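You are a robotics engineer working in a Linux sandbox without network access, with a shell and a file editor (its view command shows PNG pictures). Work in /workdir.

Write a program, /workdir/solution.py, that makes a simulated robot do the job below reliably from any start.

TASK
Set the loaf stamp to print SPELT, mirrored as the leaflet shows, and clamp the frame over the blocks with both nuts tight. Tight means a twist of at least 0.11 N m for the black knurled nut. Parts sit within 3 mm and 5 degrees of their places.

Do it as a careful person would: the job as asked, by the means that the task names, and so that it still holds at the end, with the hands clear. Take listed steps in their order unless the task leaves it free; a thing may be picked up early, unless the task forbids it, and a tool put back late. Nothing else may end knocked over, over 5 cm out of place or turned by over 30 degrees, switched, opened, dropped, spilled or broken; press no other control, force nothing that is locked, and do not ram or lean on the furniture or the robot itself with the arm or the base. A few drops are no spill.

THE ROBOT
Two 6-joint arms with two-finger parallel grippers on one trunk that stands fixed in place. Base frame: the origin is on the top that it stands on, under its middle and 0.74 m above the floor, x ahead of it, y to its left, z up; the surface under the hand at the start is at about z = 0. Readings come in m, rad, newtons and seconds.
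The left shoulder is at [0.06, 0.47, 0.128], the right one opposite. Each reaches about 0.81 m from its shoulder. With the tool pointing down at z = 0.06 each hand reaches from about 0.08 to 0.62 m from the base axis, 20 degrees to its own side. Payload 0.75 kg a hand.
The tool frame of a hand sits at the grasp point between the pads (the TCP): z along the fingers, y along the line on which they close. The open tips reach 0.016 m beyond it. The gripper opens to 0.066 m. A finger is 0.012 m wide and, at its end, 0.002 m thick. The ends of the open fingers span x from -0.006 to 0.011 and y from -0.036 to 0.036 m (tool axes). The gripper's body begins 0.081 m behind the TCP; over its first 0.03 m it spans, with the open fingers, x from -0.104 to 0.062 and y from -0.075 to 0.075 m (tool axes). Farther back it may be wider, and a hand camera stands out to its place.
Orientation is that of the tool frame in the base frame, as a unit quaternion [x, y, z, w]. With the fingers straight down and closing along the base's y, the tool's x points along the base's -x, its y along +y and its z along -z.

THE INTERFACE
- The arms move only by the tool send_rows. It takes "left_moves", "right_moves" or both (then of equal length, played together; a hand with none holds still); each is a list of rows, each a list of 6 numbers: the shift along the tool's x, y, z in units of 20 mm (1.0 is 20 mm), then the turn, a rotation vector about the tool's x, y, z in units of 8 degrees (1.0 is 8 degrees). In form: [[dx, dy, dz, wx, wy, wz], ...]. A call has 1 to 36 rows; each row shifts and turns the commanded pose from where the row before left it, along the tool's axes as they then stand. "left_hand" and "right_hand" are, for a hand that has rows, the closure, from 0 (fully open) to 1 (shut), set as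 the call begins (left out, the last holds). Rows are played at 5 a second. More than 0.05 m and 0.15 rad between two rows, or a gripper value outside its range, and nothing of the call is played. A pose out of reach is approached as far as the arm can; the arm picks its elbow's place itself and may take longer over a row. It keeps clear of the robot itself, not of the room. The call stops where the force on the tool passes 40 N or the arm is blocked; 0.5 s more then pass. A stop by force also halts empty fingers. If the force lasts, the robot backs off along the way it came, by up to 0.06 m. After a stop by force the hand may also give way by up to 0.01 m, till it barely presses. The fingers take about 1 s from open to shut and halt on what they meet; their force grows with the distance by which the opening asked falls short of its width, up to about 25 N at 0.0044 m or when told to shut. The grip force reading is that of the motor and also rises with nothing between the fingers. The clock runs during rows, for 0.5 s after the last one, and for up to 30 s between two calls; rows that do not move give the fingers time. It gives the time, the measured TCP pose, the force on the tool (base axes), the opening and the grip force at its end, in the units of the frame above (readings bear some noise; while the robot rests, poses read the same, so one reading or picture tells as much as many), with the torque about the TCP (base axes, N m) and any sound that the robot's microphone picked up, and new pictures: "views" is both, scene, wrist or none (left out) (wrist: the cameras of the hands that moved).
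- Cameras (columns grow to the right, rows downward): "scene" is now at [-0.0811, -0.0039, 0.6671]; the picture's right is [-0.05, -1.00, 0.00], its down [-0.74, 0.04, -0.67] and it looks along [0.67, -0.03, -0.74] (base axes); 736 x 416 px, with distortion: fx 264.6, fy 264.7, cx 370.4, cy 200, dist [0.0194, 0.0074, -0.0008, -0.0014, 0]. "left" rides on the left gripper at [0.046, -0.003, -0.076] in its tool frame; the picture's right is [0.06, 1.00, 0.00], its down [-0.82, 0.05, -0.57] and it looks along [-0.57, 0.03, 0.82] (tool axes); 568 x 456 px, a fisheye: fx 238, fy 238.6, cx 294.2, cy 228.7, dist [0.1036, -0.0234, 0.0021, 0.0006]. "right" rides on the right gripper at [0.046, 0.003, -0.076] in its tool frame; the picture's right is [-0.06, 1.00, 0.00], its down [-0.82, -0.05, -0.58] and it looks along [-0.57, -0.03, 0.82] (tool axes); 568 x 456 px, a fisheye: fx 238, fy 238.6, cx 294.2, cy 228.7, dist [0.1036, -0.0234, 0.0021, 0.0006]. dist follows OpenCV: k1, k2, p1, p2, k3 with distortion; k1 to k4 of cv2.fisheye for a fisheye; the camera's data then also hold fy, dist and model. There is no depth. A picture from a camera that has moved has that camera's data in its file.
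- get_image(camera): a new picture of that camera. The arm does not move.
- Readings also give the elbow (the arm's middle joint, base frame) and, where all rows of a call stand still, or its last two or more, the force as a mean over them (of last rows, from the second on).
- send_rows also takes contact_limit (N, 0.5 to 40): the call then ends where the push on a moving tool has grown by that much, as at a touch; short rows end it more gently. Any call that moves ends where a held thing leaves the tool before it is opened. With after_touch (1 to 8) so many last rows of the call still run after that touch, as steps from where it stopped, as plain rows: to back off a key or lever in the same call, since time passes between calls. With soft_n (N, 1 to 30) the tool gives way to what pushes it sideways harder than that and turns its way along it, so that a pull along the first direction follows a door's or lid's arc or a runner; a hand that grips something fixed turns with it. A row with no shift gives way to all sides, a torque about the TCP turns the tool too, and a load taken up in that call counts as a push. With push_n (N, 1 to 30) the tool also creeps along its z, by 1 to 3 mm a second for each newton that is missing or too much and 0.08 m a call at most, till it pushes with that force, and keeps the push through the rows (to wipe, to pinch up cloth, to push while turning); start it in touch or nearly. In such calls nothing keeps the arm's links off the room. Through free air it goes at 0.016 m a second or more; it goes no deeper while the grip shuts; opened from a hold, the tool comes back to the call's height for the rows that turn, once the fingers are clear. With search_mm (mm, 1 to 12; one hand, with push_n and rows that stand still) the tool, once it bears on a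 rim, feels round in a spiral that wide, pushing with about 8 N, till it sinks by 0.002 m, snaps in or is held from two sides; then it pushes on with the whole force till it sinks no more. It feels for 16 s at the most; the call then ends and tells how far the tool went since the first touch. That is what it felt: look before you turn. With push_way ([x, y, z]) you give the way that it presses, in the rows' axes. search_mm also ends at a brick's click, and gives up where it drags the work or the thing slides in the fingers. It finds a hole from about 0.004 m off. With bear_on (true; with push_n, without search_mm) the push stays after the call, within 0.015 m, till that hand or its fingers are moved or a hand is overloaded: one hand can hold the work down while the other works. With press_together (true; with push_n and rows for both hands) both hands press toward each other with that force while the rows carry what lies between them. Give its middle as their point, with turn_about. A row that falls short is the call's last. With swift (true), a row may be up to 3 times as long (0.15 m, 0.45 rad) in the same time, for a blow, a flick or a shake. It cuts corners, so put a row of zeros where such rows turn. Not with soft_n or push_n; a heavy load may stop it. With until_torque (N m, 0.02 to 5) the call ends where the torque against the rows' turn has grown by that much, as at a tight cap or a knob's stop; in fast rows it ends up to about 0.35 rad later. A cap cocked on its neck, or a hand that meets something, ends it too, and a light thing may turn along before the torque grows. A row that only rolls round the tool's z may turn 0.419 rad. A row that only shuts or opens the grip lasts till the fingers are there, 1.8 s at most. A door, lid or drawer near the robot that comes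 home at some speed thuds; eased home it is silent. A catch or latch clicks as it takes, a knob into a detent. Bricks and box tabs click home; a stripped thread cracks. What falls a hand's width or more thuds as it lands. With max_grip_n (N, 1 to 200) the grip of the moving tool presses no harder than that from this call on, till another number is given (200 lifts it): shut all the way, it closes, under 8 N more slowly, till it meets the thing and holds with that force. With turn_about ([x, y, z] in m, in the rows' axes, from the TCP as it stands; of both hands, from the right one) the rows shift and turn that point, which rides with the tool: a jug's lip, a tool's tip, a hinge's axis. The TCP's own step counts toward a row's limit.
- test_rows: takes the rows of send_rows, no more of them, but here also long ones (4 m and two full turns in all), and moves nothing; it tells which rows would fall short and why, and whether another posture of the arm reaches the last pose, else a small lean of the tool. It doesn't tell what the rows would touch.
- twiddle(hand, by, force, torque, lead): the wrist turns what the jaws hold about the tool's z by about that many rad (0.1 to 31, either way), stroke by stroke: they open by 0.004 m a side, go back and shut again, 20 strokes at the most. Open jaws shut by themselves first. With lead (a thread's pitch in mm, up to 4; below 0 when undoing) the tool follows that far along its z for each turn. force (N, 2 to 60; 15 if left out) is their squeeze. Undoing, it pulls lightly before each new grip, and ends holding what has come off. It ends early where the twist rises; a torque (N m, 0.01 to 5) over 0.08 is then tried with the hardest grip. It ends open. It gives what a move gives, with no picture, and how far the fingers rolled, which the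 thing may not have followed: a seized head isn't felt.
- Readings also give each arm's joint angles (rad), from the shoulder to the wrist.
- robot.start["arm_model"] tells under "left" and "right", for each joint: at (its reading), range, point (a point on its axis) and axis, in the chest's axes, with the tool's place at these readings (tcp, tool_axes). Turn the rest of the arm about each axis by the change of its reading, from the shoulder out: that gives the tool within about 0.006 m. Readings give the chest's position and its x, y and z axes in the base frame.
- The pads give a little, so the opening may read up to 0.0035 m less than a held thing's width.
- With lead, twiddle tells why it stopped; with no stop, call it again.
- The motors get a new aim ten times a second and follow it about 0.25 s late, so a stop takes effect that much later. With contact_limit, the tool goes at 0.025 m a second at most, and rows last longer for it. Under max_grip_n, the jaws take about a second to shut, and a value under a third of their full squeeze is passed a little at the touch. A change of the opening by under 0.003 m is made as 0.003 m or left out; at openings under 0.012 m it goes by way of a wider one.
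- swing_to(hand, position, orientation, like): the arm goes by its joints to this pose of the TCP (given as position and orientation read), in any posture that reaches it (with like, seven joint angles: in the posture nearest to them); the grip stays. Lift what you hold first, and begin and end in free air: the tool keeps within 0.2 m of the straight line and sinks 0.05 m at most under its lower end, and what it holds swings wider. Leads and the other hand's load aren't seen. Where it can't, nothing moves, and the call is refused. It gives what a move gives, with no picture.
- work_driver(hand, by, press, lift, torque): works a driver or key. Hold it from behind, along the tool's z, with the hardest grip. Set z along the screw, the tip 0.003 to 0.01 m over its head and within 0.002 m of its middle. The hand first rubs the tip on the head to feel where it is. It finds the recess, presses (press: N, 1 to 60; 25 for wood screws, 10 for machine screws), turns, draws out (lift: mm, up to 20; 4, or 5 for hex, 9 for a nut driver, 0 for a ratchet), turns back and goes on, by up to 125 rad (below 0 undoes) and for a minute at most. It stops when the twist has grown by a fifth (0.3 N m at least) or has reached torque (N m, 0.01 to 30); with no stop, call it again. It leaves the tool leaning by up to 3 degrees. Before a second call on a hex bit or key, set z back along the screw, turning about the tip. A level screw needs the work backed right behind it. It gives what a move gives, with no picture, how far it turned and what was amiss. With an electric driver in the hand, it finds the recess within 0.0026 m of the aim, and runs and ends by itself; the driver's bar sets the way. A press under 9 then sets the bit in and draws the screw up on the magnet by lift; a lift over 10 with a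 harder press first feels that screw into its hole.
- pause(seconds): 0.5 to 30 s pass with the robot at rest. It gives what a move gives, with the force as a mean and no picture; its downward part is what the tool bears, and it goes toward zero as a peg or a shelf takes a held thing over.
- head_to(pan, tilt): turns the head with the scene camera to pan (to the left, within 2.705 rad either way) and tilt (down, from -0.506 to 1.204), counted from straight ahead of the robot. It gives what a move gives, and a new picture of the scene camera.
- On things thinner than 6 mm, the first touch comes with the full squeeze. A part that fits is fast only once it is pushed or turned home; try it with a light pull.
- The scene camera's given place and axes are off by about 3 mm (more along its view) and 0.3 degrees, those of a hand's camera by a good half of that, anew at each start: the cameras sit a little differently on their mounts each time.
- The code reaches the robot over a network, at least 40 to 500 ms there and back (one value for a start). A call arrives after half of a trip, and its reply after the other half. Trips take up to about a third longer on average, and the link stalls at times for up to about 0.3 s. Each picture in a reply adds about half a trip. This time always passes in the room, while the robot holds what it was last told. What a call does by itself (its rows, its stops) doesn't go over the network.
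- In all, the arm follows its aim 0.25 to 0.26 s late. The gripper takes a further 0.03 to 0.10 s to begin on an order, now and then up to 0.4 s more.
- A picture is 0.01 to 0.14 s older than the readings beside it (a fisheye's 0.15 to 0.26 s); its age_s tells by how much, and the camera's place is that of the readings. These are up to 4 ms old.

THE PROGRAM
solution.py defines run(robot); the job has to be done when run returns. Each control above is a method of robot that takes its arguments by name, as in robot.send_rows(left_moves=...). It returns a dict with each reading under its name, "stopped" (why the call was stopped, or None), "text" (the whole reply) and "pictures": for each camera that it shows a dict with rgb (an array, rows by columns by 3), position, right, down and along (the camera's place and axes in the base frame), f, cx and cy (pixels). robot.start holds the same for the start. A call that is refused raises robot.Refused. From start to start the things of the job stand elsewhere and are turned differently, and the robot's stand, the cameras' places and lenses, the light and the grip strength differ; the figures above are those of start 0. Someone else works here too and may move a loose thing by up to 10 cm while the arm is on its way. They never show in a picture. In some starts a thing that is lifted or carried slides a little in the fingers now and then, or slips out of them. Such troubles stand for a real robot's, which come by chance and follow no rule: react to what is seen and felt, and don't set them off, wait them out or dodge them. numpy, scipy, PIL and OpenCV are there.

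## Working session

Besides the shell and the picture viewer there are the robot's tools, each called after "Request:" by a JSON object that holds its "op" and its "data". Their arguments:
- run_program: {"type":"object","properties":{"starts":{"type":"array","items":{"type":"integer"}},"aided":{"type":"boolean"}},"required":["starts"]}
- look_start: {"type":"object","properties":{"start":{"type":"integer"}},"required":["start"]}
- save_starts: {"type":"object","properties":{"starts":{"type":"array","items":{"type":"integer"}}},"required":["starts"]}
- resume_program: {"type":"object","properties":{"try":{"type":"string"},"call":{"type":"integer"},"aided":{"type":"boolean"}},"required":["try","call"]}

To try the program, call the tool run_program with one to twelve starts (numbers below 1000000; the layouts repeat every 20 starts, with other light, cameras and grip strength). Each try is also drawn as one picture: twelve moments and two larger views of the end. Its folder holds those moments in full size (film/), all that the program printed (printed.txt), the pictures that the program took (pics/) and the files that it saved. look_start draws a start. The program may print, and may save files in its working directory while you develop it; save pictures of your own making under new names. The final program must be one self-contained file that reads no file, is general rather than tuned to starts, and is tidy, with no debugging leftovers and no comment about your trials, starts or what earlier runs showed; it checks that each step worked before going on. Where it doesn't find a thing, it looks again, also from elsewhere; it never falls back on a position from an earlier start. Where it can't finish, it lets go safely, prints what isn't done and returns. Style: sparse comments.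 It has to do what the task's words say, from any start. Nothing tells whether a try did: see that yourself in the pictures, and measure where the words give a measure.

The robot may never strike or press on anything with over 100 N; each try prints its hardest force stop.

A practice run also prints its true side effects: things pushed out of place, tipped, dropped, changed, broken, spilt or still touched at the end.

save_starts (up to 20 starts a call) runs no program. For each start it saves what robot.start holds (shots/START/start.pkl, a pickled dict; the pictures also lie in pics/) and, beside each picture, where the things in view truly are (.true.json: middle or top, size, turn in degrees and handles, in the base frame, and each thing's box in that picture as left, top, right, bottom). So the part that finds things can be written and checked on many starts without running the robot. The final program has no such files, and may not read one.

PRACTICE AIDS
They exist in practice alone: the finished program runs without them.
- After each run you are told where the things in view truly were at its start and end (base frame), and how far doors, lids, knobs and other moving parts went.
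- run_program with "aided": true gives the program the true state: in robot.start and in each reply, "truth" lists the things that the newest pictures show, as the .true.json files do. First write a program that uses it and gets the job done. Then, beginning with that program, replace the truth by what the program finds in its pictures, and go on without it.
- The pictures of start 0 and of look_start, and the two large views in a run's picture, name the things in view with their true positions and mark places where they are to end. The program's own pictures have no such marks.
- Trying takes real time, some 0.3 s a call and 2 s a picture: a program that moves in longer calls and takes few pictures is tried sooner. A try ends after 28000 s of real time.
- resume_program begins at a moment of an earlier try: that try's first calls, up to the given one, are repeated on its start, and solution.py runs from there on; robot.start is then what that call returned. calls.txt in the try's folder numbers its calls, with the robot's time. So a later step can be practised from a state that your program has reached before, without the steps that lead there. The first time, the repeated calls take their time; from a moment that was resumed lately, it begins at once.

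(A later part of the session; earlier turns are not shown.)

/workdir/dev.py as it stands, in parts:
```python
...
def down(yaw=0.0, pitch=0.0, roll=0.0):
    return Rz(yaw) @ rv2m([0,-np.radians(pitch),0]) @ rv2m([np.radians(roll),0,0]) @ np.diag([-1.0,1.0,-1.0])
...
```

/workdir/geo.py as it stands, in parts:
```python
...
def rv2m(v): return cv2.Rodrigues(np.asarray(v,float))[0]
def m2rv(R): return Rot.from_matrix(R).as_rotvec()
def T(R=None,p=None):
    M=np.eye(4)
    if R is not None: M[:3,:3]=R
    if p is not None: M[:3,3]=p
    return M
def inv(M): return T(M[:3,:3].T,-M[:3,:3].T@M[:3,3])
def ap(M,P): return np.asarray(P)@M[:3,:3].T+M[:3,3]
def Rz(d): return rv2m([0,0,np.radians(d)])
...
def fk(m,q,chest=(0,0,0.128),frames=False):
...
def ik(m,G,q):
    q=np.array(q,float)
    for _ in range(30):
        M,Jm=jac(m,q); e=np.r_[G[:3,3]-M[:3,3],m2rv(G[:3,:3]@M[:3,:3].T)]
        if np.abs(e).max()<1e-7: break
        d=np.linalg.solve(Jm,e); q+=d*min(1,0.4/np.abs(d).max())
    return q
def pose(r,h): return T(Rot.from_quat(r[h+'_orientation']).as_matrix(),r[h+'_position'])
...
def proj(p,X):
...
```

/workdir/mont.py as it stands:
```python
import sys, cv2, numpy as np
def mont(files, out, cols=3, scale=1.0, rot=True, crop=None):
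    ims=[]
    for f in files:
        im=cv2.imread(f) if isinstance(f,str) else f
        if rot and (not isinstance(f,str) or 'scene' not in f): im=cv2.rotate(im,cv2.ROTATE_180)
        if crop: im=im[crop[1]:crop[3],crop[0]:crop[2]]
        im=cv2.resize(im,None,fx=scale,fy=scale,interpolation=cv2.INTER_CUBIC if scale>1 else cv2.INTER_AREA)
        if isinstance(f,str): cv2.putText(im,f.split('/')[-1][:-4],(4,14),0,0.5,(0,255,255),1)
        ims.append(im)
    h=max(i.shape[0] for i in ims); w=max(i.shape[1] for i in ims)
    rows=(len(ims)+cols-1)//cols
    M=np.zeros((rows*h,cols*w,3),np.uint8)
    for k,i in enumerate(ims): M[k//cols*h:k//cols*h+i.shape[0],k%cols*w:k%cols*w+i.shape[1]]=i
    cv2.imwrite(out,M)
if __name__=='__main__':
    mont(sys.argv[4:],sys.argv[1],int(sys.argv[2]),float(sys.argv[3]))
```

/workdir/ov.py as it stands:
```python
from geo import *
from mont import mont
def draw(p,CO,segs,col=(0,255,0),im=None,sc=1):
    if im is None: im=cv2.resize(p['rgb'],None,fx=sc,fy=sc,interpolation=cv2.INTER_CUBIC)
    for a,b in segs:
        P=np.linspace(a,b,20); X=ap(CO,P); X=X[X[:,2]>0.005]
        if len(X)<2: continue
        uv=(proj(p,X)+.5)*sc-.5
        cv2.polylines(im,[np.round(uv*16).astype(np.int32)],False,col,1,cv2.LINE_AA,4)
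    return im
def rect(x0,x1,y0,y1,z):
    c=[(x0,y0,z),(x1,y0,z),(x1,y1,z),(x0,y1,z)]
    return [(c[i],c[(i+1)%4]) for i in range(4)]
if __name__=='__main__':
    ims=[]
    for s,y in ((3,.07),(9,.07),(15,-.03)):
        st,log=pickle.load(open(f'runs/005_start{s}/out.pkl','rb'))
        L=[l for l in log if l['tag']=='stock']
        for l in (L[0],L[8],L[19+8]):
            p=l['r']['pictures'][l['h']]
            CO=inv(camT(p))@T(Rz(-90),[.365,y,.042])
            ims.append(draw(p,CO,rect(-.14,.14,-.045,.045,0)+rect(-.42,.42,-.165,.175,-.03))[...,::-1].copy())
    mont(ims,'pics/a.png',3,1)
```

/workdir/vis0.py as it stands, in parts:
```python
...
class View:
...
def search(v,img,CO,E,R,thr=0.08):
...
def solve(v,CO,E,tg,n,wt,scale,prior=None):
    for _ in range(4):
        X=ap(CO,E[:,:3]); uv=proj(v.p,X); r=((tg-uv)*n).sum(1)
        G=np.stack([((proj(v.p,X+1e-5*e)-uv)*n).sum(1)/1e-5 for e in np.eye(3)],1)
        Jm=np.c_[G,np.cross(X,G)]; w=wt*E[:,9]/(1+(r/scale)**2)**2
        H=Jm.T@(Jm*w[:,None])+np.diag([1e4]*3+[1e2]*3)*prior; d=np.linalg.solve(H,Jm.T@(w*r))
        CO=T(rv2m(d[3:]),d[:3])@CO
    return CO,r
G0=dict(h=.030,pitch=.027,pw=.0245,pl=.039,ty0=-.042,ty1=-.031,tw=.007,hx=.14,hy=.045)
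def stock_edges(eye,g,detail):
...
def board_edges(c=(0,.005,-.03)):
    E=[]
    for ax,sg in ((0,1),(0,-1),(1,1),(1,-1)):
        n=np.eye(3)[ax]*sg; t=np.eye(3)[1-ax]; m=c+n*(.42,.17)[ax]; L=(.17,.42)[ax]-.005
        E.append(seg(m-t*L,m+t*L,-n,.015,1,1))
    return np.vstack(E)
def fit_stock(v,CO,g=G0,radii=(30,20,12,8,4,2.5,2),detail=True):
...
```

View /workdir/pics/a.png

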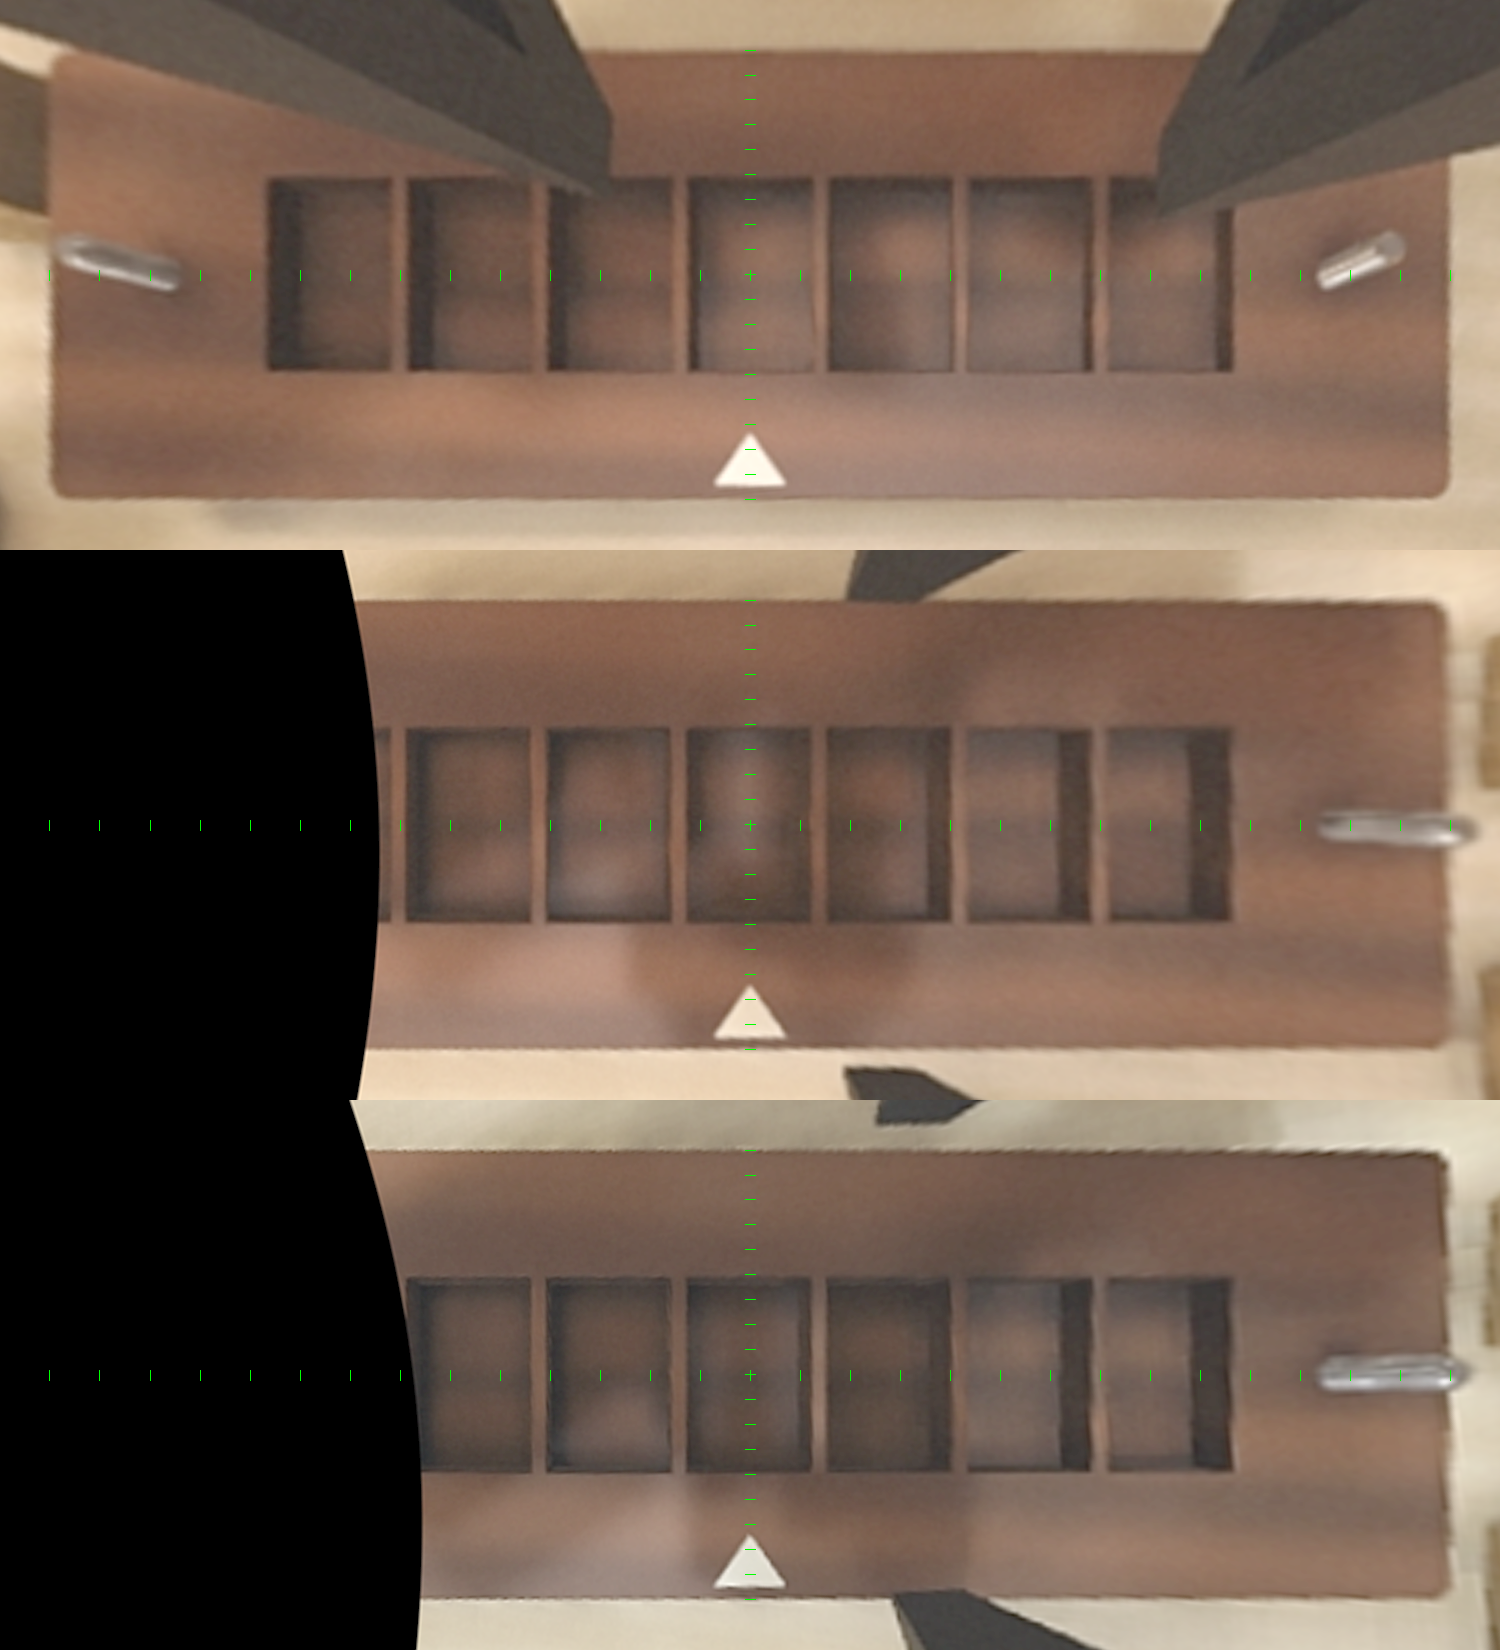

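```bash
cd /workdir; cat > t2.py <<'EOF'
from vis0 import *
from ov import *
np.set_printoptions(precision=2,suppress=True,linewidth=170)
g=dict(G0); g.update(pitch=.028,pw=.025,pl=.039,ty0=-.0422,ty1=-.0318,tw=.0072)
data=[]
for s,y in ((3,.07),(9,.07),(15,-.03)):
    st,log=pickle.load(open(f'runs/005_start{s}/out.pkl','rb'))
    for l in log:
        if l['tag']!='stock': continue
        v=View(l['r'],l['h']); W=T(Rz(-90),[.365,y,.042]); CO=inv(v.C)@W
        CO,E,tg,n,wt,r=fit_stock(v,CO,g)
        data.append([s,l,v,CO,W,st])
keys=['pitch','pw','pl','ty0','ty1','tw','hy','hb']
g['hb']=.03
for it in range(3):
    Hs=np.zeros((len(keys),)*2);bs=np.zeros(len(keys)); stats={}
    for d in data:
        v,CO=d[2],d[3]; eye=inv(CO)[:3,3]
        mk=lambda g:np.vstack([stock_edges(eye,g,True),board_edges((0,.005,-g['hb']))])
        E=mk(g); nb=(E[:,10]==1); E[nb,9]=.3
        tg,n,wt,vis=search(v,v.grey,CO,E,2,.1); o=search(v,v.pale,CO,E[nb],3,.3); tg[nb],n[nb],wt[nb]=o[:3]
        CO,r=solve(v,CO,E,tg,n,wt,.7,1.); d[3]=CO
        X=ap(CO,E[:,:3]); uv=proj(v.p,X); r=((tg-uv)*n).sum(1)
        G=np.stack([((proj(v.p,X+1e-5*e)-uv)*n).sum(1)/1e-5 for e in np.eye(3)],1); Jm=np.c_[G,np.cross(X,G)]
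        K=[]
        for k in keys:
            g2=dict(g); g2[k]+=1e-6; E2=mk(g2)
            K.append(((proj(v.p,ap(CO,E2[:,:3]))-uv)*n).sum(1)/1e-6 if len(E2)==len(E) else np.zeros(len(E)))
        K=np.array(K).T; w=wt*E[:,9]/(1+(r/.7)**2)**2
        A=Jm.T@(Jm*w[:,None]); B=Jm.T@(K*w[:,None]); Hs+=K.T@(K*w[:,None])-B.T@np.linalg.solve(A,B); bs+=K.T@(w*r)-B.T@np.linalg.solve(A,Jm.T@(w*r))
        for k in range(9):
            stats.setdefault(k,[]).extend(r[(E[:,10]==k)&(wt>.5)&(abs(r)<2)])
    dl=np.linalg.solve(Hs+1e-3*np.eye(len(keys)),bs)
    for k,x in zip(keys,dl): g[k]+=x
    print({k:round(x*1e3,2) for k,x in g.items()})
print({k:(len(x),round(np.mean(x),2),round(np.std(x),2)) for k,x in stats.items() if len(x)})
out=[]
for s,l,v,CO,W,st in data:
    W=W.copy(); W[2,3]=.012+g['hb']
    true=W@inv(CO)@inv(v.mount); rd=pose(l['r'],l['h'])
    q=np.array(l['r'][l['h']+'_joint angles'])[J]; m=st['arm_model'][l['h']]
    dq=ik(m,true,q)-ik(m,rd,q)
    out.append((s,l['h'],m,q,rd,true,l['cmd']))
    if s!=9: print(s,l['h'][0],rd[:3,3],((true[:3,3]-rd[:3,3])*1e3).round(1),np.degrees(m2rv(true[:3,:3]@rd[:3,:3].T)),(dq*1e3).round(0))
pickle.dump(out,open('hid.pkl','wb'))
EOF
python3 t2.py
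```

```text
{'h': 30.0, 'pitch': np.float64(28.02), 'pw': np.float64(25.18), 'pl': np.float64(39.23), 'ty0': np.float64(-42.23), 'ty1': np.float64(-31.77), 'tw': np.float64(7.31), 'hx': 140.0, 'hy': np.float64(44.98), 'hb': np.float64(31.44)}
{'h': 30.0, 'pitch': np.float64(28.03), 'pw': np.float64(25.23), 'pl': np.float64(39.3), 'ty0': np.float64(-42.24), 'ty1': np.float64(-31.76), 'tw': np.float64(7.35), 'hx': 140.0, 'hy': np.float64(44.99), 'hb': np.float64(32.04)}
{'h': 30.0, 'pitch': np.float64(28.03), 'pw': np.float64(25.25), 'pl': np.float64(39.32), 'ty0': np.float64(-42.25), 'ty1': np.float64(-31.76), 'tw': np.float64(7.37), 'hx': 140.0, 'hy': np.float64(44.99), 'hb': np.float64(32.33)}
{0: (10524, np.float64(0.01), np.float64(0.2)), 1: (3654, np.float64(0.2), np.float64(0.45)), 2: (818, np.float64(0.19), np.float64(0.65)), 3: (775, np.float64(-0.73), np.float64(1.04)), 4: (1989, np.float64(-0.02), np.float64(0.32)), 5: (7527, np.float64(-0.03), np.float64(0.25)), 6: (6140, np.float64(-0.05), np.float64(0.44)), 7: (5557, np.float64(-0.02), np.float64(0.28)), 8: (2280, np.float64(0.07), np.float64(0.32))}
3 l [0.36 0.08 0.16] [ 0.1 10.5  4.3] [ 0.29  4.25 -2.07] [-35.   9. -28.  52.  71. -69.]
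3 l [0.37 0.03 0.12] [ 1.  11.1  4.4] [ 0.56  4.21 -2.02] [-33.  10. -31.  52.  74. -67.]
3 l [0.36 0.12 0.09] [-0.1  9.6  4.3] [ 0.02  4.27 -1.26] [-36.   6. -22.  53.  68. -71.]
3 l [0.37 0.   0.1 ] [ 1.4 11.6  4.3] [ 0.72  4.07 -2.21] [-32.  11. -32.  50.  74. -66.]
3 l [0.41 0.16 0.12] [-0.   7.3  6.8] [-1.41  3.98 -1.84] [-33.  15. -37.  49.  72. -63.]
3 l [0.3 0.  0.1] [ 2.6 15.  -0.4] [ 2.51  3.45 -0.17] [-31.  -7.   2.  50.  52. -64.]
3 l [0.36 0.05 0.12] [ 1.1 10.9  4.3] [ 0.43  4.04 -1.83] [-34.   7. -24.  51.  67. -67.]
3 l [0.36 0.05 0.14] [ 2.1 10.8  3.6] [ 0.43  4.44 -1.96] [-37.  16. -38.  56.  77. -70.]
3 l [0.37 0.05 0.1 ] [ 2.3 10.7  4.3] [ 0.44  4.41 -1.6 ] [-38.  12. -35.  56.  77. -71.]
3 l [0.36 0.   0.09] [ 2.9 11.5  3.9] [ 0.63  4.49 -2.07] [-36.  18. -45.  57.  82. -70.]
3 l [0.37 0.15 0.08] [0.9 8.4 4.2] [-0.13  4.4  -0.93] [-39.  13. -32.  55.  74. -72.]
3 l [0.37 0.05 0.09] [ 2.2 10.5  4.1] [ 0.38  4.45 -1.52] [-38.  12. -34.  56.  76. -70.]
3 l [0.39 0.05 0.11] [ 1.7 10.3  4.4] [ 0.21  4.22 -1.9 ] [-35.  15. -40.  53.  76. -67.]
3 l [0.37 0.05 0.11] [2.3 9.5 4.3] [ 0.38  4.62 -1.81] [-37.  20. -47.  57.  83. -71.]
3 l [0.37 0.05 0.12] [ 0.8 10.8  4.6] [ 0.39  4.3  -1.93] [-34.  10. -29.  52.  72. -67.]
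3 l [0.37 0.05 0.11] [1.1 9.4 6.4] [ 0.36  4.37 -1.8 ] [-34.  14. -43.  54.  82. -67.]
3 l [0.36 0.03 0.09] [1.  9.7 4.8] [ 0.6   4.47 -1.87] [-33.  16. -42.  55.  82. -68.]
3 l [0.36 0.15 0.08] [-0.7  7.3  4.5] [-0.03  4.49 -0.96] [-35.  12. -33.  56.  77. -68.]
3 l [0.37 0.1  0.18] [ 0.  11.6  4.4] [ 0.37  4.47 -2.05] [-38.  11. -30.  53.  77. -70.]
3 r [ 0.36 -0.08  0.16] [-10.6   7.7   5.5] [ 4.02 -0.23  2.05] [ 10. -49.  62.  41. -71. -28.]
3 r [ 0.36 -0.03  0.12] [-10.7   8.8   5.8] [ 4.22 -0.05  2.14] [ 10. -52.  74.  42. -83. -30.]
3 r [ 0.37 -0.12  0.09] [-9.5  8.7  6.4] [ 3.74 -0.11  1.43] [ 10. -38.  40.  43. -52. -28.]
3 r [ 0.37 -0.    0.1 ] [-11.2   7.9   6.2] [4.19 0.24 2.24] [  9. -67. 104.  44. -96. -31.]
3 r [ 0.42 -0.16  0.12] [-7.7  7.1  5.2] [ 4.2  -1.11  1.44] [  4. -53.  69.  42. -73. -37.]
3 r [ 0.3 -0.   0.1] [-15.7   3.2   7.5] [3.32 2.23 2.53] [  8. -54.  58.  59. -57. -33.]
3 r [ 0.36 -0.05  0.12] [-10.3   5.7   6.3] [3.96 0.13 1.94] [  6. -54.  73.  43. -73. -32.]
3 r [ 0.36 -0.05  0.14] [-8.1  3.5  5.8] [ 4.11 -0.08  2.14] [  0. -61.  86.  42. -84. -39.]
3 r [ 0.37 -0.05  0.1 ] [-8.1  4.   5.8] [ 4.04 -0.18  1.92] [  2. -56.  79.  41. -82. -39.]
3 r [ 0.36 -0.    0.09] [-8.5  3.8  5.8] [4.11 0.14 2.11] [   1.  -74.  119.   42. -103.  -38.]
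3 r [ 0.36 -0.15  0.08] [-6.6  3.6  5. ] [ 3.89 -0.78  1.47] [ -0. -48.  58.  40. -68. -41.]
3 r [ 0.37 -0.05  0.09] [-8.1  4.   5.9] [ 4.04 -0.16  1.85] [  2. -56.  78.  41. -80. -38.]
3 r [ 0.39 -0.05  0.11] [-7.5  3.2  5.4] [ 4.04 -0.3   2.07] [ -0. -66. 100.  41. -92. -40.]
3 r [ 0.37 -0.05  0.1 ] [-4.7  4.1  5.9] [3.96 0.11 2.05] [ -4. -46.  61.  43. -69. -45.]
3 r [ 0.36 -0.05  0.13] [-10.7   8.6   5.3] [ 4.23 -0.25  2.12] [ 11. -53.  75.  39. -84. -29.]
3 r [ 0.37 -0.05  0.11] [-7.9 11.3  6.1] [4.17 0.39 1.89] [  6. -30.  32.  48. -57. -32.]
3 r [ 0.37 -0.03  0.1 ] [-5.4 11.2  6.5] [4.28 0.33 1.88] [  2. -27.  28.  49. -59. -37.]
3 r [ 0.36 -0.15  0.08] [-4.  12.8  5.7] [ 3.94 -0.51  1.41] [  8. -20.  13.  44. -48. -33.]
3 r [ 0.37 -0.1   0.18] [-10.6   8.    5.7] [ 4.05 -0.4   2.16] [ 11. -49.  59.  40. -69. -27.]
15 l [0.37 0.08 0.16] [3.3 5.1 4.9] [2.29 0.05 0.42] [ -2.  19. -47. -24.  60.   4.]
15 l [0.37 0.03 0.11] [3.8 4.9 4.9] [2.28 0.02 0.4 ] [ -3.  24. -59. -22.  68.   3.]
15 l [0.37 0.12 0.08] [ 3.5 10.2  3.8] [1.87 0.   0.04] [-11.  -5.  -4. -23.  33.  -4.]
15 l [0.37 0.   0.09] [3.6 5.2 4.8] [ 2.3  -0.03  0.49] [ -3.  32. -76. -22.  77.   3.]
15 l [0.42 0.16 0.11] [2.7 3.9 5.2] [2.52 0.44 0.16] [  2.  23. -54. -28.  64.  13.]
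15 l [0.31 0.   0.09] [3.7 5.3 5.5] [ 1.98 -0.68  0.71] [ -2.   5. -24. -20.  49.  -2.]
15 l [0.36 0.05 0.11] [3.3 4.5 4.5] [ 2.11 -0.22  0.45] [ -1.  16. -41. -24.  54.   7.]
15 l [0.36 0.05 0.13] [3.1 4.  4.6] [ 2.05 -0.15  0.51] [ -1.  19. -48. -23.  56.   7.]
15 l [0.37 0.05 0.09] [3. 4. 5.] [ 2.04 -0.16  0.37] [ -0.  14. -40. -23.  54.   8.]
15 l [0.37 0.   0.08] [3.2 4.2 4.5] [ 2.1  -0.01  0.56] [ -2.  30. -71. -20.  72.   6.]
15 l [0.36 0.15 0.07] [3.3 3.6 4.7] [2.05 0.33 0.09] [ -2.  13. -36. -21.  53.   6.]
15 l [0.37 0.05 0.08] [3.  3.7 4.5] [ 2.09 -0.07  0.33] [ -0.  16. -42. -22.  55.   7.]
15 l [0.39 0.05 0.1 ] [3.1 3.6 4.3] [2.08 0.26 0.46] [ -2.  27. -62. -19.  66.   5.]
15 l [0.37 0.05 0.1 ] [3.2 4.  4.7] [2.02 0.26 0.34] [ -3.  20. -50. -17.  61.   3.]
15 l [0.37 0.05 0.11] [4.1 4.8 4.7] [2.31 0.04 0.34] [ -3.  24. -56. -23.  65.   2.]
15 l [0.37 0.05 0.1 ] [3.6 5.  5.1] [2.43 0.42 0.38] [ -4.  25. -59. -19.  73.   2.]
15 l [0.37 0.03 0.08] [3.3 5.8 4.7] [2.32 0.58 0.43] [ -6.  21. -53. -15.  71.   1.]
15 l [0.37 0.15 0.07] [3.  4.4 4.6] [2.22 0.66 0.04] [ -3.  14. -37. -19.  59.   2.]
15 l [0.37 0.1  0.18] [3.4 4.9 4.7] [2.27 0.01 0.5 ] [ -2.  19. -46. -25.  57.   5.]
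15 r [ 0.37 -0.08  0.16] [-3.5 -0.   6.3] [1.5  1.06 1.48] [ -7. -17.   6.  31.   2. -33.]
15 r [ 0.37 -0.03  0.12] [-3.  -0.1  6.8] [1.36 1.26 1.42] [ -7. -16.   6.  32.   4. -32.]
15 r [ 0.37 -0.12  0.09] [-3.   0.8  6. ] [1.52 1.13 1.09] [ -8. -15.   4.  33.   5. -36.]
15 r [ 0.37 -0.    0.1 ] [-3.  -0.1  7. ] [1.31 1.31 1.43] [ -7. -17.   9.  32.   2. -30.]
15 r [ 0.42 -0.16  0.12] [-2.1  1.2  6.5] [2.02 0.85 1.14] [ -9. -13.   2.  32.   4. -33.]
15 r [ 0.31 -0.    0.1 ] [-4.3 -0.9  4.1] [0.33 1.47 0.87] [ -3. -14.   5.  30.   5. -28.]
15 r [ 0.36 -0.05  0.12] [-2.9 -2.   6.9] [1.52 1.56 1.39] [-12. -21.  13.  38.   2. -39.]
15 r [ 0.37 -0.05  0.14] [-1.5 -3.8  6.1] [1.48 1.65 1.54] [-17. -22.  18.  39.   1. -44.]
15 r [ 0.37 -0.05  0.1 ] [-1.5 -3.4  6.7] [1.42 1.59 1.33] [-16. -21.  15.  38.   3. -44.]
15 r [ 0.37 -0.    0.09] [-1.2 -3.4  6.8] [1.41 1.84 1.58] [-16. -25.  24.  40.  -2. -43.]
15 r [ 0.36 -0.15  0.08] [-1.3 -2.9  6.2] [1.55 1.36 0.99] [-18. -18.   7.  37.   9. -48.]
15 r [ 0.37 -0.05  0.09] [-1.7 -3.7  6.1] [1.45 1.65 1.3 ] [-16. -22.  19.  39.   1. -45.]
15 r [ 0.39 -0.05  0.11] [-1.  -3.6  6.2] [1.58 1.81 1.48] [-18. -19.  14.  42.   4. -46.]
15 r [ 0.37 -0.05  0.1 ] [ 1.  -3.2  6.5] [1.41 2.02 1.36] [-21. -10.  -4.  41.  16. -48.]
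15 r [ 0.37 -0.05  0.12] [-3.   0.1  6.7] [1.45 1.3  1.48] [ -8. -15.   5.  32.   4. -34.]
15 r [ 0.37 -0.05  0.11] [-1.6  1.8  7. ] [1.28 1.21 1.4 ] [ -7.  -5. -15.  30.  15. -33.]
15 r [ 0.37 -0.03  0.09] [0.6 1.8 7. ] [1.16 1.46 1.41] [-11.   4. -31.  33.  25. -38.]
15 r [ 0.36 -0.15  0.08] [0.4 2.4 6. ] [1.26 1.41 0.9 ] [-11.   0. -21.  34.  22. -39.]
15 r [ 0.37 -0.1   0.18] [-3.8 -0.3  6.2] [1.52 1.   1.52] [ -7. -18.   7.  31.   1. -33.]
```

```bash
cd /workdir; cat > t3.py <<'EOF'
from geo import *
from scipy.optimize import least_squares
np.set_printoptions(precision=2,suppress=True,linewidth=170)
D=pickle.load(open('hid.pkl','rb'))
for s in (3,9,15):
  for h in ('left','right'):
    d=[x for x in D if x[0]==s and x[1]==h]; m=d[0][2]
    Q=[ik(m,x[4],x[3]) for x in d]
    def res(x):
        r=[]
        for q,o in zip(Q,d):
            M=fk(m,q+x[:6])@T(rv2m(x[9:12]),x[6:9]); r.append(np.r_[(o[5][:3,3]-M[:3,3]-[0,0,x[12]])*1e3,m2rv(o[5][:3,:3]@M[:3,:3].T)*200])
        return np.array(r)
    o=least_squares(lambda x:np.r_[res(x).ravel(),x[:6]/.05,x[6:9]/.003,x[9:12]/.005,x[12]/.01],np.zeros(13),loss='soft_l1',f_scale=.5)
    r=res(o.x); print(s,h,'dq',o.x[:6]*1e3,'mount',o.x[6:12]*1e3,'dz',o.x[12]*1e3,'res',r.std(0))
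    if s==15 and h=='left' or s==3 and h=='right': print(r)
EOF
python3 t3.py
```

```text
3 left dq [-34.02  13.6  -21.23  53.78  61.46 -67.77] mount [ 0.47  0.73 -5.64  0.26 -1.61  0.24] dz -1.2522100389918431 res [0.37 0.81 0.62 0.38 0.51 0.19]
3 right dq [  2.99 -43.02  31.1   42.63 -45.49 -35.07] mount [ 3.79  1.33 -5.38  0.89  0.62 -0.21] dz -12.548967886841874 res [0.53 1.1  1.61 0.4  0.93 0.28]
[[ 0.5  -0.13  0.5  -0.05 -0.36 -0.28]
 [-0.09 -0.03 -0.98  0.64 -0.52  0.02]
 [ 0.27  0.13  2.22 -0.87  0.94 -0.13]
 [-1.04 -1.93 -1.74  0.55  0.07 -0.05]
 [-0.19 -2.7  -0.05 -0.02 -0.08 -0.31]
 [-1.38 -2.85  5.12  0.64  3.36  0.6 ]
 [ 0.12  0.15  0.37 -0.24  0.5  -0.22]
 [ 0.1   0.05 -0.04  0.2  -0.14 -0.01]
 [-0.33  0.25 -0.14  0.07 -0.34  0.34]
 [-0.99 -1.09 -1.73  0.24 -0.07 -0.19]
 [ 0.26  0.27  1.91 -0.18 -0.38  0.54]
 [-0.38  0.18  0.02  0.04 -0.25  0.18]
 [-0.19 -1.18 -1.2  -0.02 -0.25 -0.11]
 [-0.07 -0.13 -0.02 -0.58  0.51  0.42]
 [-0.19 -0.27 -0.75  0.54 -1.15  0.05]
 [ 0.47 -0.02 -0.23  0.21  1.11 -0.19]
 [-0.14 -0.55 -0.67  0.57  0.8  -0.13]
 [ 0.49  1.87  2.17 -0.22  0.22  0.36]
 [ 0.56  0.38  1.35  0.07 -0.57 -0.22]]
9 left dq [-3.05  9.34 -7.67 -2.11  9.5  30.66] mount [ 1.12  0.41 -0.21  0.22 -1.12 -0.19] dz 3.14237195418568 res [0.23 0.31 0.31 0.19 0.48 0.16]
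9 right dq [ -20.15   23.16  -29.16   10.11   60.55 -110.03] mount [-1.25  1.08  0.32  0.18 -0.15 -0.24] dz 1.0355950510507015 res [13.16 12.53  5.49  9.09  9.77  7.37]
15 left dq [ -2.49  19.37 -20.53 -20.22  32.68   5.23] mount [-0.66  0.19 -3.61 -2.57 -1.89 -0.05] dz 4.720407695257629 res [0.33 1.46 0.63 0.42 0.54 0.21]
[[-0.41  0.43 -0.21  0.03 -0.11 -0.14]
 [ 0.23 -0.24  0.62 -0.03  0.22 -0.2 ]
 [-0.13  5.82 -1.6  -1.32 -0.74 -0.33]
 [ 0.26 -0.55  0.93  0.03  0.28 -0.09]
 [-0.53 -1.28 -0.01  1.08 -0.44  0.2 ]
 [-0.25  1.73 -0.09 -0.28  0.18 -0.52]
 [-0.32  0.14 -0.12 -0.22 -0.48  0.17]
 [-0.14 -0.03  0.02  0.05 -0.36  0.13]
 [-0.19 -0.05  0.48  0.04 -0.42  0.19]
 [ 0.32 -0.69  0.64  0.24  0.46  0.26]
 [ 0.23  0.15 -0.99  0.31  0.19  0.1 ]
 [-0.14 -0.37 -0.03  0.22 -0.15  0.12]
 [ 0.36 -0.93  0.03  0.16  0.75  0.11]
 [ 0.53 -0.18  0.05  0.19  0.64 -0.09]
 [ 0.47 -0.11  0.02  0.06  0.19 -0.26]
 [ 0.32 -0.36  0.33  0.37  1.04  0.01]
 [ 0.53  0.19  0.35  0.23  1.27  0.22]
 [ 0.34 -0.34 -1.21  0.14  0.3  -0.12]
 [-0.24  0.41 -0.65 -0.03 -0.46 -0.02]]
15 right dq [-13.08  -7.6   -0.8   33.9    6.28 -39.55] mount [ 2.59  1.01 -4.39 -2.6  -3.89 -0.21] dz -2.095160220505521 res [0.27 0.18 0.39 0.24 0.42 0.27]
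```

```bash
cd /workdir; cat > t3.py <<'EOF'
from geo import *
from scipy.optimize import least_squares
np.set_printoptions(precision=2,suppress=True,linewidth=170)
D=pickle.load(open('hid.pkl','rb'))
for s in (3,9,15):
  for h in ('left','right'):
    d=[x for x in D if x[0]==s and x[1]==h]; m=d[0][2]
    Q=[ik(m,x[4],x[3]) for x in d]
    def res(x):
        r=[]
        for q,o in zip(Q,d):
            M=fk(m,q+x[:6])@T(rv2m(x[9:12]),x[6:9]); r.append(np.r_[(o[5][:3,3]-M[:3,3]-x[12:15])*1e3,m2rv(o[5][:3,:3]@M[:3,:3].T)*200])
        return np.array(r)
    o=least_squares(lambda x:np.r_[res(x).ravel(),x[:6]/.1,x[6:9]/.01,x[9:12]/.005,x[12:]/.05],np.zeros(15),loss='soft_l1',f_scale=.5)
    r=res(o.x); print(s,h,'dq',o.x[:6]*1e3,'mount',o.x[6:12]*1e3,'dz',o.x[12:]*1e3,'res',1.48*np.median(abs(r),0))
    if s==3 and h=='right': print(np.c_[r,[x[6][:3,3]*1e3-x[4][:3,3]*1e3 for x in d]])
EOF
python3 t3.py
```

```text
3 left dq [-15.52  -2.12  -2.05  55.29  57.56 -49.72] mount [ 0.62  0.8  -4.09  0.24 -1.85  0.09] dz [ 9.9   3.09 -2.1 ] res [0.15 0.11 0.19 0.13 0.47 0.12]
3 right dq [ -6.21  -5.48  -0.73  43.12 -51.63 -44.64] mount [ 3.75  1.2  -3.37  1.05  0.98 -0.08] dz [-8.86 -4.02 -0.89] res [0.27 0.42 0.22 0.43 0.49 0.28]
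[[ 0.08 -0.62 -0.41 -0.14 -0.33 -0.28  1.4   1.5  -2.2 ]
 [ 0.28  0.38 -0.34  0.55 -0.49  0.02  0.2   2.4  -1.8 ]
 [-0.05  0.17  0.89 -0.97  0.95 -0.11 -1.1  -1.7  11.1 ]
 [-0.09 -0.58 -0.08  0.45  0.09 -0.06 -1.4   1.7  -1.2 ]
 [-0.64 -0.78 -0.51 -0.41 -0.03 -0.14 -1.2  -0.9  11.6 ]
 [-0.36 -4.6   4.61  1.19  3.25  0.32  0.2   2.9  -3.8 ]
 [ 0.19  0.18  0.47 -0.29  0.57 -0.22  1.3  -0.4  -2.2 ]
 [ 0.11 -0.07  0.07  0.15 -0.01 -0.01  0.7  -0.2   2.9 ]
 [-0.2   0.35  0.01  0.04 -0.19  0.35 -0.6  -1.2  -6.  ]
 [-0.09  0.08 -0.1   0.19  0.06 -0.19  0.2   1.1  -0.2 ]
 [-0.38  0.15 -0.12 -0.23 -0.25  0.58  0.4  -1.7   9.5 ]
 [-0.23  0.31  0.15  0.   -0.1   0.19 -0.4   1.3  -4.7 ]
 [-0.04 -0.29 -0.46 -0.06 -0.11 -0.11  2.4  -0.8  -3.9 ]
 [ 0.25  0.09  0.35 -0.7   0.65  0.43 -1.8   0.2  15.1 ]
 [ 0.09  0.05 -0.41  0.42 -1.17  0.05  0.2   0.5  14.7 ]
 [ 0.86  0.33  0.07  0.04  1.11 -0.18 -0.1  -0.4   9.9 ]
 [ 0.51 -0.05  0.02  0.38  0.88 -0.12 -0.2   0.8  -5.  ]
 [ 0.1   1.79  0.11 -0.4   0.29  0.39  1.1  -2.9   9.6 ]
 [-0.16 -0.27 -0.08 -0.02 -0.54 -0.23 -0.6   1.3  -3.2 ]]
9 left dq [-0.29 -1.15  2.35 -2.07 10.5  33.53] mount [ 1.19  0.39 -1.17  0.38 -1.33 -0.07] dz [ 2.6  -1.06 -0.23] res [0.27 0.2  0.09 0.23 0.5  0.11]
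9 right dq [ -5.07   7.02 -10.28  11.12  58.59 -95.2 ] mount [-1.11  1.08  2.49  0.66 -0.44 -0.11] dz [ 8.59 -1.74  0.37] res [0.4  0.75 0.74 0.75 0.66 0.39]
15 left dq [  8.22  -1.48   0.81 -19.42  33.47  15.85] mount [-0.6   0.19 -4.62 -2.63 -2.29 -0.04] dz [ 7.27 -0.31 -0.79] res [0.35 0.19 0.26 0.21 0.73 0.23]
15 right dq [ -8.84  -7.82   0.65  34.04   4.93 -35.49] mount [ 2.62  1.01 -4.54 -2.49 -3.89 -0.07] dz [ 1.78 -1.29 -1.92] res [0.16 0.17 0.27 0.16 0.27 0.29]
```

```bash
cd /workdir
cat > solution.py <<'EOF'
import sys; sys.path.insert(0,'/workdir')
from dev import *
def run(robot):
    log=[]
    try: work(robot,log)
    finally: pickle.dump((robot.start,log), open('out.pkl', 'wb'))
def work(robot,log):
    rng=np.random.default_rng(1)
    for h,sg in (('left',1),('right',-1)):
        m=robot.start['arm_model'][h]
        G=T(down(0),[.3,.25*sg,.18])
        r=robot.swing_to(hand=h,position=list(G[:3,3]),orientation=list(Rot.from_matrix(G[:3,:3]).as_quat()))
        print(r['text'])
        qc=ik(m,G,np.array(r[h+'_joint angles'])[J])
        def send(qs,tag):
            nonlocal qc
            rows=[];M=fk(m,qc)
            for q in qs:
                N=fk(m,q);D=inv(M)@N;M=N
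                rows.append(list(D[:3,3]/.02)+list(m2rv(D[:3,:3])/np.radians(8)))
            r=robot.send_rows(**{h+'_moves':rows})
            if r['stopped'] or 'out of reach' in r['text']: raise RuntimeError(r['text'])
            log.append(dict(h=h,qs=np.array([qc]+list(qs)),r=r,tag=tag)); qc=qs[-1]
        for i in range(22):
            while 1:
                G=T(down(sg*rng.uniform(-100,0),rng.uniform(-5,5),rng.uniform(-5,5)),[rng.uniform(.25,.48),sg*rng.uniform(.0,.35),rng.uniform(.13,.16)])
                if np.linalg.norm(G[:3,3]-.2*G[:3,2]-[.06,.47*sg,.128])<.585: break
            q=ik(m,G,qc); d=np.array([.012,.05,.03,.015,.02,.02])*rng.choice([-1,1],6); d[2]=-abs(d[2])*np.sign(d[1]) if i%2 else d[2]
            q0=q-d
            n=int(max(np.linalg.norm(fk(m,q0)[:3,3]-fk(m,qc)[:3,3])/.02,np.abs(q0-qc).max()/.07))+2; n=min(n,34)
            u=(1-np.cos(np.pi*np.arange(1,n+1)/n))/2
            send([qc+(q0-qc)*x for x in u],'far')
            send([qc+(q-qc)*x for x in (.3,.6,.8,.93,1,1)],'near')
            send([qc+d*.1*x for x in (.5,1)],'more')
            send([qc],'wait')
        G=T(down(0),[.25,.3*sg,.2])
        r=robot.swing_to(hand=h,position=list(G[:3,3]),orientation=list(Rot.from_matrix(G[:3,:3]).as_quat()))
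EOF
```

```text
(no output)
```

Request:
{"op": "run_program", "data": {"starts": [3,15]}}

```text
start 3: the program ran to its end; ended at 338 s after 180 calls; force stops 0; side effects: none; picture: runs/006_start3/film.png
truly, at the start (base frame, m): walnut stamp stock middle [0.365, 0.07, 0.038], turned -90.0 degrees; letter-p block middle [0.31, 0.27, 0.031], turned -90.0 degrees; wheat-ear block middle [0.398, 0.241, 0.031], turned 85.0 degrees; letter-t block middle [0.404, 0.363, 0.03], turned 76.0 degrees; letter-l block middle [0.31, -0.13, 0.03], turned -88.0 degrees; wheat-ear block middle [0.318, -0.242, 0.031], turned 170.0 degrees; letter-s block middle [0.418, -0.295, 0.031], turned -25.0 degrees; letter-e block middle [0.441, 0.315, 0.03], turned 84.0 degrees; keeper frame middle [0.49, 0.136, 0.016], turned 96.0 degrees; black knurled nut middle [0.363, -0.185, 0.019], turned 114.0 degrees; black knurled nut middle [0.518, -0.273, 0.019], turned -9.0 degrees; letter-y block middle [0.39, -0.13, 0.031], turned -94.0 degrees; loaf stamp board middle [0.37, 0.07, 0.006], turned -90.0 degrees; loaf stamp leaflet middle [0.645, -0.17, 0.133], turned -90.0 degrees; letter-o block middle [0.31, 0.335, 0.031], turned -93.0 degrees
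truly, at the end (base frame, m): walnut stamp stock middle [0.365, 0.07, 0.038], turned -90.0 degrees; letter-p block middle [0.31, 0.27, 0.031], turned -90.0 degrees; wheat-ear block middle [0.398, 0.241, 0.031], turned 85.0 degrees; letter-t block middle [0.404, 0.363, 0.03], turned 76.0 degrees; letter-l block middle [0.31, -0.13, 0.03], turned -88.0 degrees; wheat-ear block middle [0.318, -0.242, 0.031], turned 170.0 degrees; letter-s block middle [0.418, -0.295, 0.031], turned -25.0 degrees; letter-e block middle [0.441, 0.315, 0.03], turned 84.0 degrees; keeper frame middle [0.49, 0.136, 0.016], turned 96.0 degrees; black knurled nut middle [0.363, -0.185, 0.019], turned 114.0 degrees; black knurled nut middle [0.518, -0.273, 0.019], turned -9.0 degrees; letter-o block middle [0.31, 0.335, 0.031], turned -93.0 degrees; letter-y block middle [0.39, -0.13, 0.031], turned -94.0 degrees; loaf stamp board middle [0.37, 0.07, 0.006], turned -90.0 degrees; loaf stamp leaflet middle [0.645, -0.17, 0.133], turned -90.0 degrees; napkin middle [0.548, -0.566, 0.026], its own corners [[0.475, -0.494, 0.001], [0.531, -0.617, 0.001], [0.5, -0.658, 0.01], [0.69, -0.5, 0.003]], 23% lying open
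t: 1.8
left_position: [0.3005, 0.2478, 0.1713]
left_orientation: [-0.001, 1.0, 0.011, -0.014]
left_contact_force: [6.2, -6.3, 2.0]
left_ft_torque: [0.06, 0.15, 0.06]
left_width: 0.066
left_finger_force: 0.0
left_joint angles: [0.744, -0.063, 0.0, 1.836, 0.003, 1.405, 0.744]
left_elbow: [0.09, 0.4429, 0.4311]
right_position: [0.3613, -0.2114, 0.2331]
right_orientation: [0.0, 1.0, -0.003, -0.003]
right_contact_force: [3.0, 1.8, 2.7]
right_ft_torque: [-0.12, 0.1, 0.04]
right_width: 0.066
right_finger_force: 0.1
right_joint angles: [0.71, 0.134, 0.0, 1.384, 0.0, 1.632, 0.709]
right_elbow: [0.1352, -0.405, 0.4171]
chest position: [0.0, 0.0002, 0.128]
chest axes: [[1.0, 0.0, 0.0], [0.0, 1.0, 0.0], [0.0, 0.0, 1.0]]
head pan, tilt: [-0.023, 0.962]
t: 170.4
left_position: [0.2517, 0.2983, 0.1943]
left_orientation: [0.0, 1.0, 0.008, -0.008]
left_contact_force: [5.0, -5.3, 2.5]
left_ft_torque: [0.0, -0.07, 0.01]
left_width: 0.066
left_finger_force: 0.1
left_joint angles: [0.731, -0.312, 0.0, 2.011, 0.0, 1.466, 0.73]
left_elbow: [0.0331, 0.4939, 0.4321]
right_position: [0.302, -0.2498, 0.1708]
right_orientation: [0.001, 1.0, -0.009, -0.011]
right_contact_force: [6.7, 5.2, 2.2]
right_ft_torque: [-0.11, 0.08, 0.0]
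right_width: 0.066
right_finger_force: 0.0
right_joint angles: [0.738, -0.068, 0.0, 1.843, 0.0, 1.395, 0.738]
right_elbow: [0.0891, -0.4439, 0.4309]
chest position: [0.0, 0.0002, 0.128]
chest axes: [[1.0, 0.0, 0.0], [0.0, 1.0, 0.0], [0.0, 0.0, 1.0]]
head pan, tilt: [-0.023, 0.962]

start 15: the program ran to its end; ended at 336 s after 180 calls; force stops 0; side effects: none; picture: runs/006_start15/film.png
truly, at the start (base frame, m): walnut stamp stock middle [0.365, -0.03, 0.038], turned -90.0 degrees; letter-p block middle [0.31, 0.17, 0.031], turned -90.0 degrees; wheat-ear block middle [0.489, 0.28, 0.031], turned 61.0 degrees; letter-t block middle [0.421, 0.201, 0.03], turned 67.0 degrees; letter-l block middle [0.31, -0.23, 0.03], turned -88.0 degrees; wheat-ear block middle [0.31, -0.295, 0.031], turned 88.0 degrees; letter-s block middle [0.371, -0.365, 0.031], turned -111.0 degrees; letter-e block middle [0.569, 0.217, 0.012], turned -152.0 degrees; keeper frame middle [0.485, -0.06, 0.016], turned -90.0 degrees; black knurled nut middle [0.391, -0.275, 0.019], turned -3.0 degrees; black knurled nut middle [0.454, -0.339, 0.019], turned 163.0 degrees; dark trug handle middle [0.425, 0.59, 0.008], turned -90.0 degrees; letter-y block middle [0.39, -0.23, 0.031], turned -94.0 degrees; trug middle [0.591, 0.597, 0.065], turned -90.0 degrees; loaf stamp leaflet middle [0.645, -0.27, 0.133], turned -90.0 degrees; loaf stamp board middle [0.37, -0.03, 0.006], turned -90.0 degrees
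truly, at the end (base frame, m): walnut stamp stock middle [0.365, -0.03, 0.038], turned -90.0 degrees; letter-p block middle [0.31, 0.17, 0.031], turned -90.0 degrees; wheat-ear block middle [0.489, 0.28, 0.031], turned 61.0 degrees; letter-t block middle [0.421, 0.201, 0.03], turned 67.0 degrees; letter-l block middle [0.31, -0.23, 0.03], turned -88.0 degrees; wheat-ear block middle [0.31, -0.295, 0.031], turned 88.0 degrees; letter-s block middle [0.371, -0.365, 0.031], turned -111.0 degrees; letter-e block middle [0.569, 0.217, 0.012], turned -152.0 degrees; keeper frame middle [0.485, -0.06, 0.016], turned -90.0 degrees; black knurled nut middle [0.391, -0.275, 0.019], turned -3.0 degrees; black knurled nut middle [0.454, -0.339, 0.019], turned 163.0 degrees; letter-o block middle [0.31, 0.235, 0.031], turned -93.0 degrees; letter-y block middle [0.39, -0.23, 0.031], turned -94.0 degrees; loaf stamp board middle [0.37, -0.03, 0.006], turned -90.0 degrees; dark trug handle middle [0.425, 0.59, 0.008], turned -90.0 degrees; loaf stamp leaflet middle [0.645, -0.27, 0.133], turned -90.0 degrees
t: 2.2
left_position: [0.3019, 0.2503, 0.1702]
left_orientation: [-0.001, 1.0, 0.011, -0.013]
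left_contact_force: [6.3, -5.8, 1.7]
left_ft_torque: [0.15, 0.11, -0.04]
left_width: 0.0659
left_finger_force: 0.0
left_joint angles: [0.737, -0.065, 0.0, 1.841, 0.002, 1.4, 0.735]
left_elbow: [0.0901, 0.4431, 0.431]
right_position: [0.3881, -0.3395, 0.2347]
right_orientation: [-0.001, 1.0, -0.003, -0.003]
right_contact_force: [0.9, 1.2, 0.1]
right_ft_torque: [0.0, 0.15, 0.05]
right_width: 0.0659
right_finger_force: 0.1
right_joint angles: [0.38, -0.016, 0.0, 1.569, -0.003, 1.597, 0.377]
right_elbow: [0.111, -0.4501, 0.4291]
chest position: [0.0002, -0.0001, 0.128]
chest axes: [[1.0, 0.0, 0.0], [0.0, 1.0, 0.0], [0.0, 0.0, 1.0]]
head pan, tilt: [-0.225, 1.051]
t: 169.6
left_position: [0.2518, 0.2984, 0.194]
left_orientation: [-0.001, 1.0, 0.007, -0.007]
left_contact_force: [5.6, -5.3, 1.8]
left_ft_torque: [-0.07, -0.12, 0.01]
left_width: 0.0659
left_finger_force: 0.1
left_joint angles: [0.731, -0.314, 0.0, 2.012, 0.0, 1.464, 0.731]
left_elbow: [0.0329, 0.4941, 0.432]
right_position: [0.3023, -0.2505, 0.17]
right_orientation: [0.0, 1.0, -0.011, -0.012]
right_contact_force: [6.5, 6.1, 1.1]
right_ft_torque: [-0.17, 0.08, 0.04]
right_width: 0.0659
right_finger_force: 0.0
right_joint angles: [0.737, -0.065, 0.0, 1.843, 0.0, 1.398, 0.735]
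right_elbow: [0.09, -0.443, 0.4311]
chest position: [0.0002, -0.0001, 0.128]
chest axes: [[1.0, 0.0, 0.0], [0.0, 1.0, 0.0], [0.0, 0.0, 1.0]]
head pan, tilt: [-0.225, 1.051]
```

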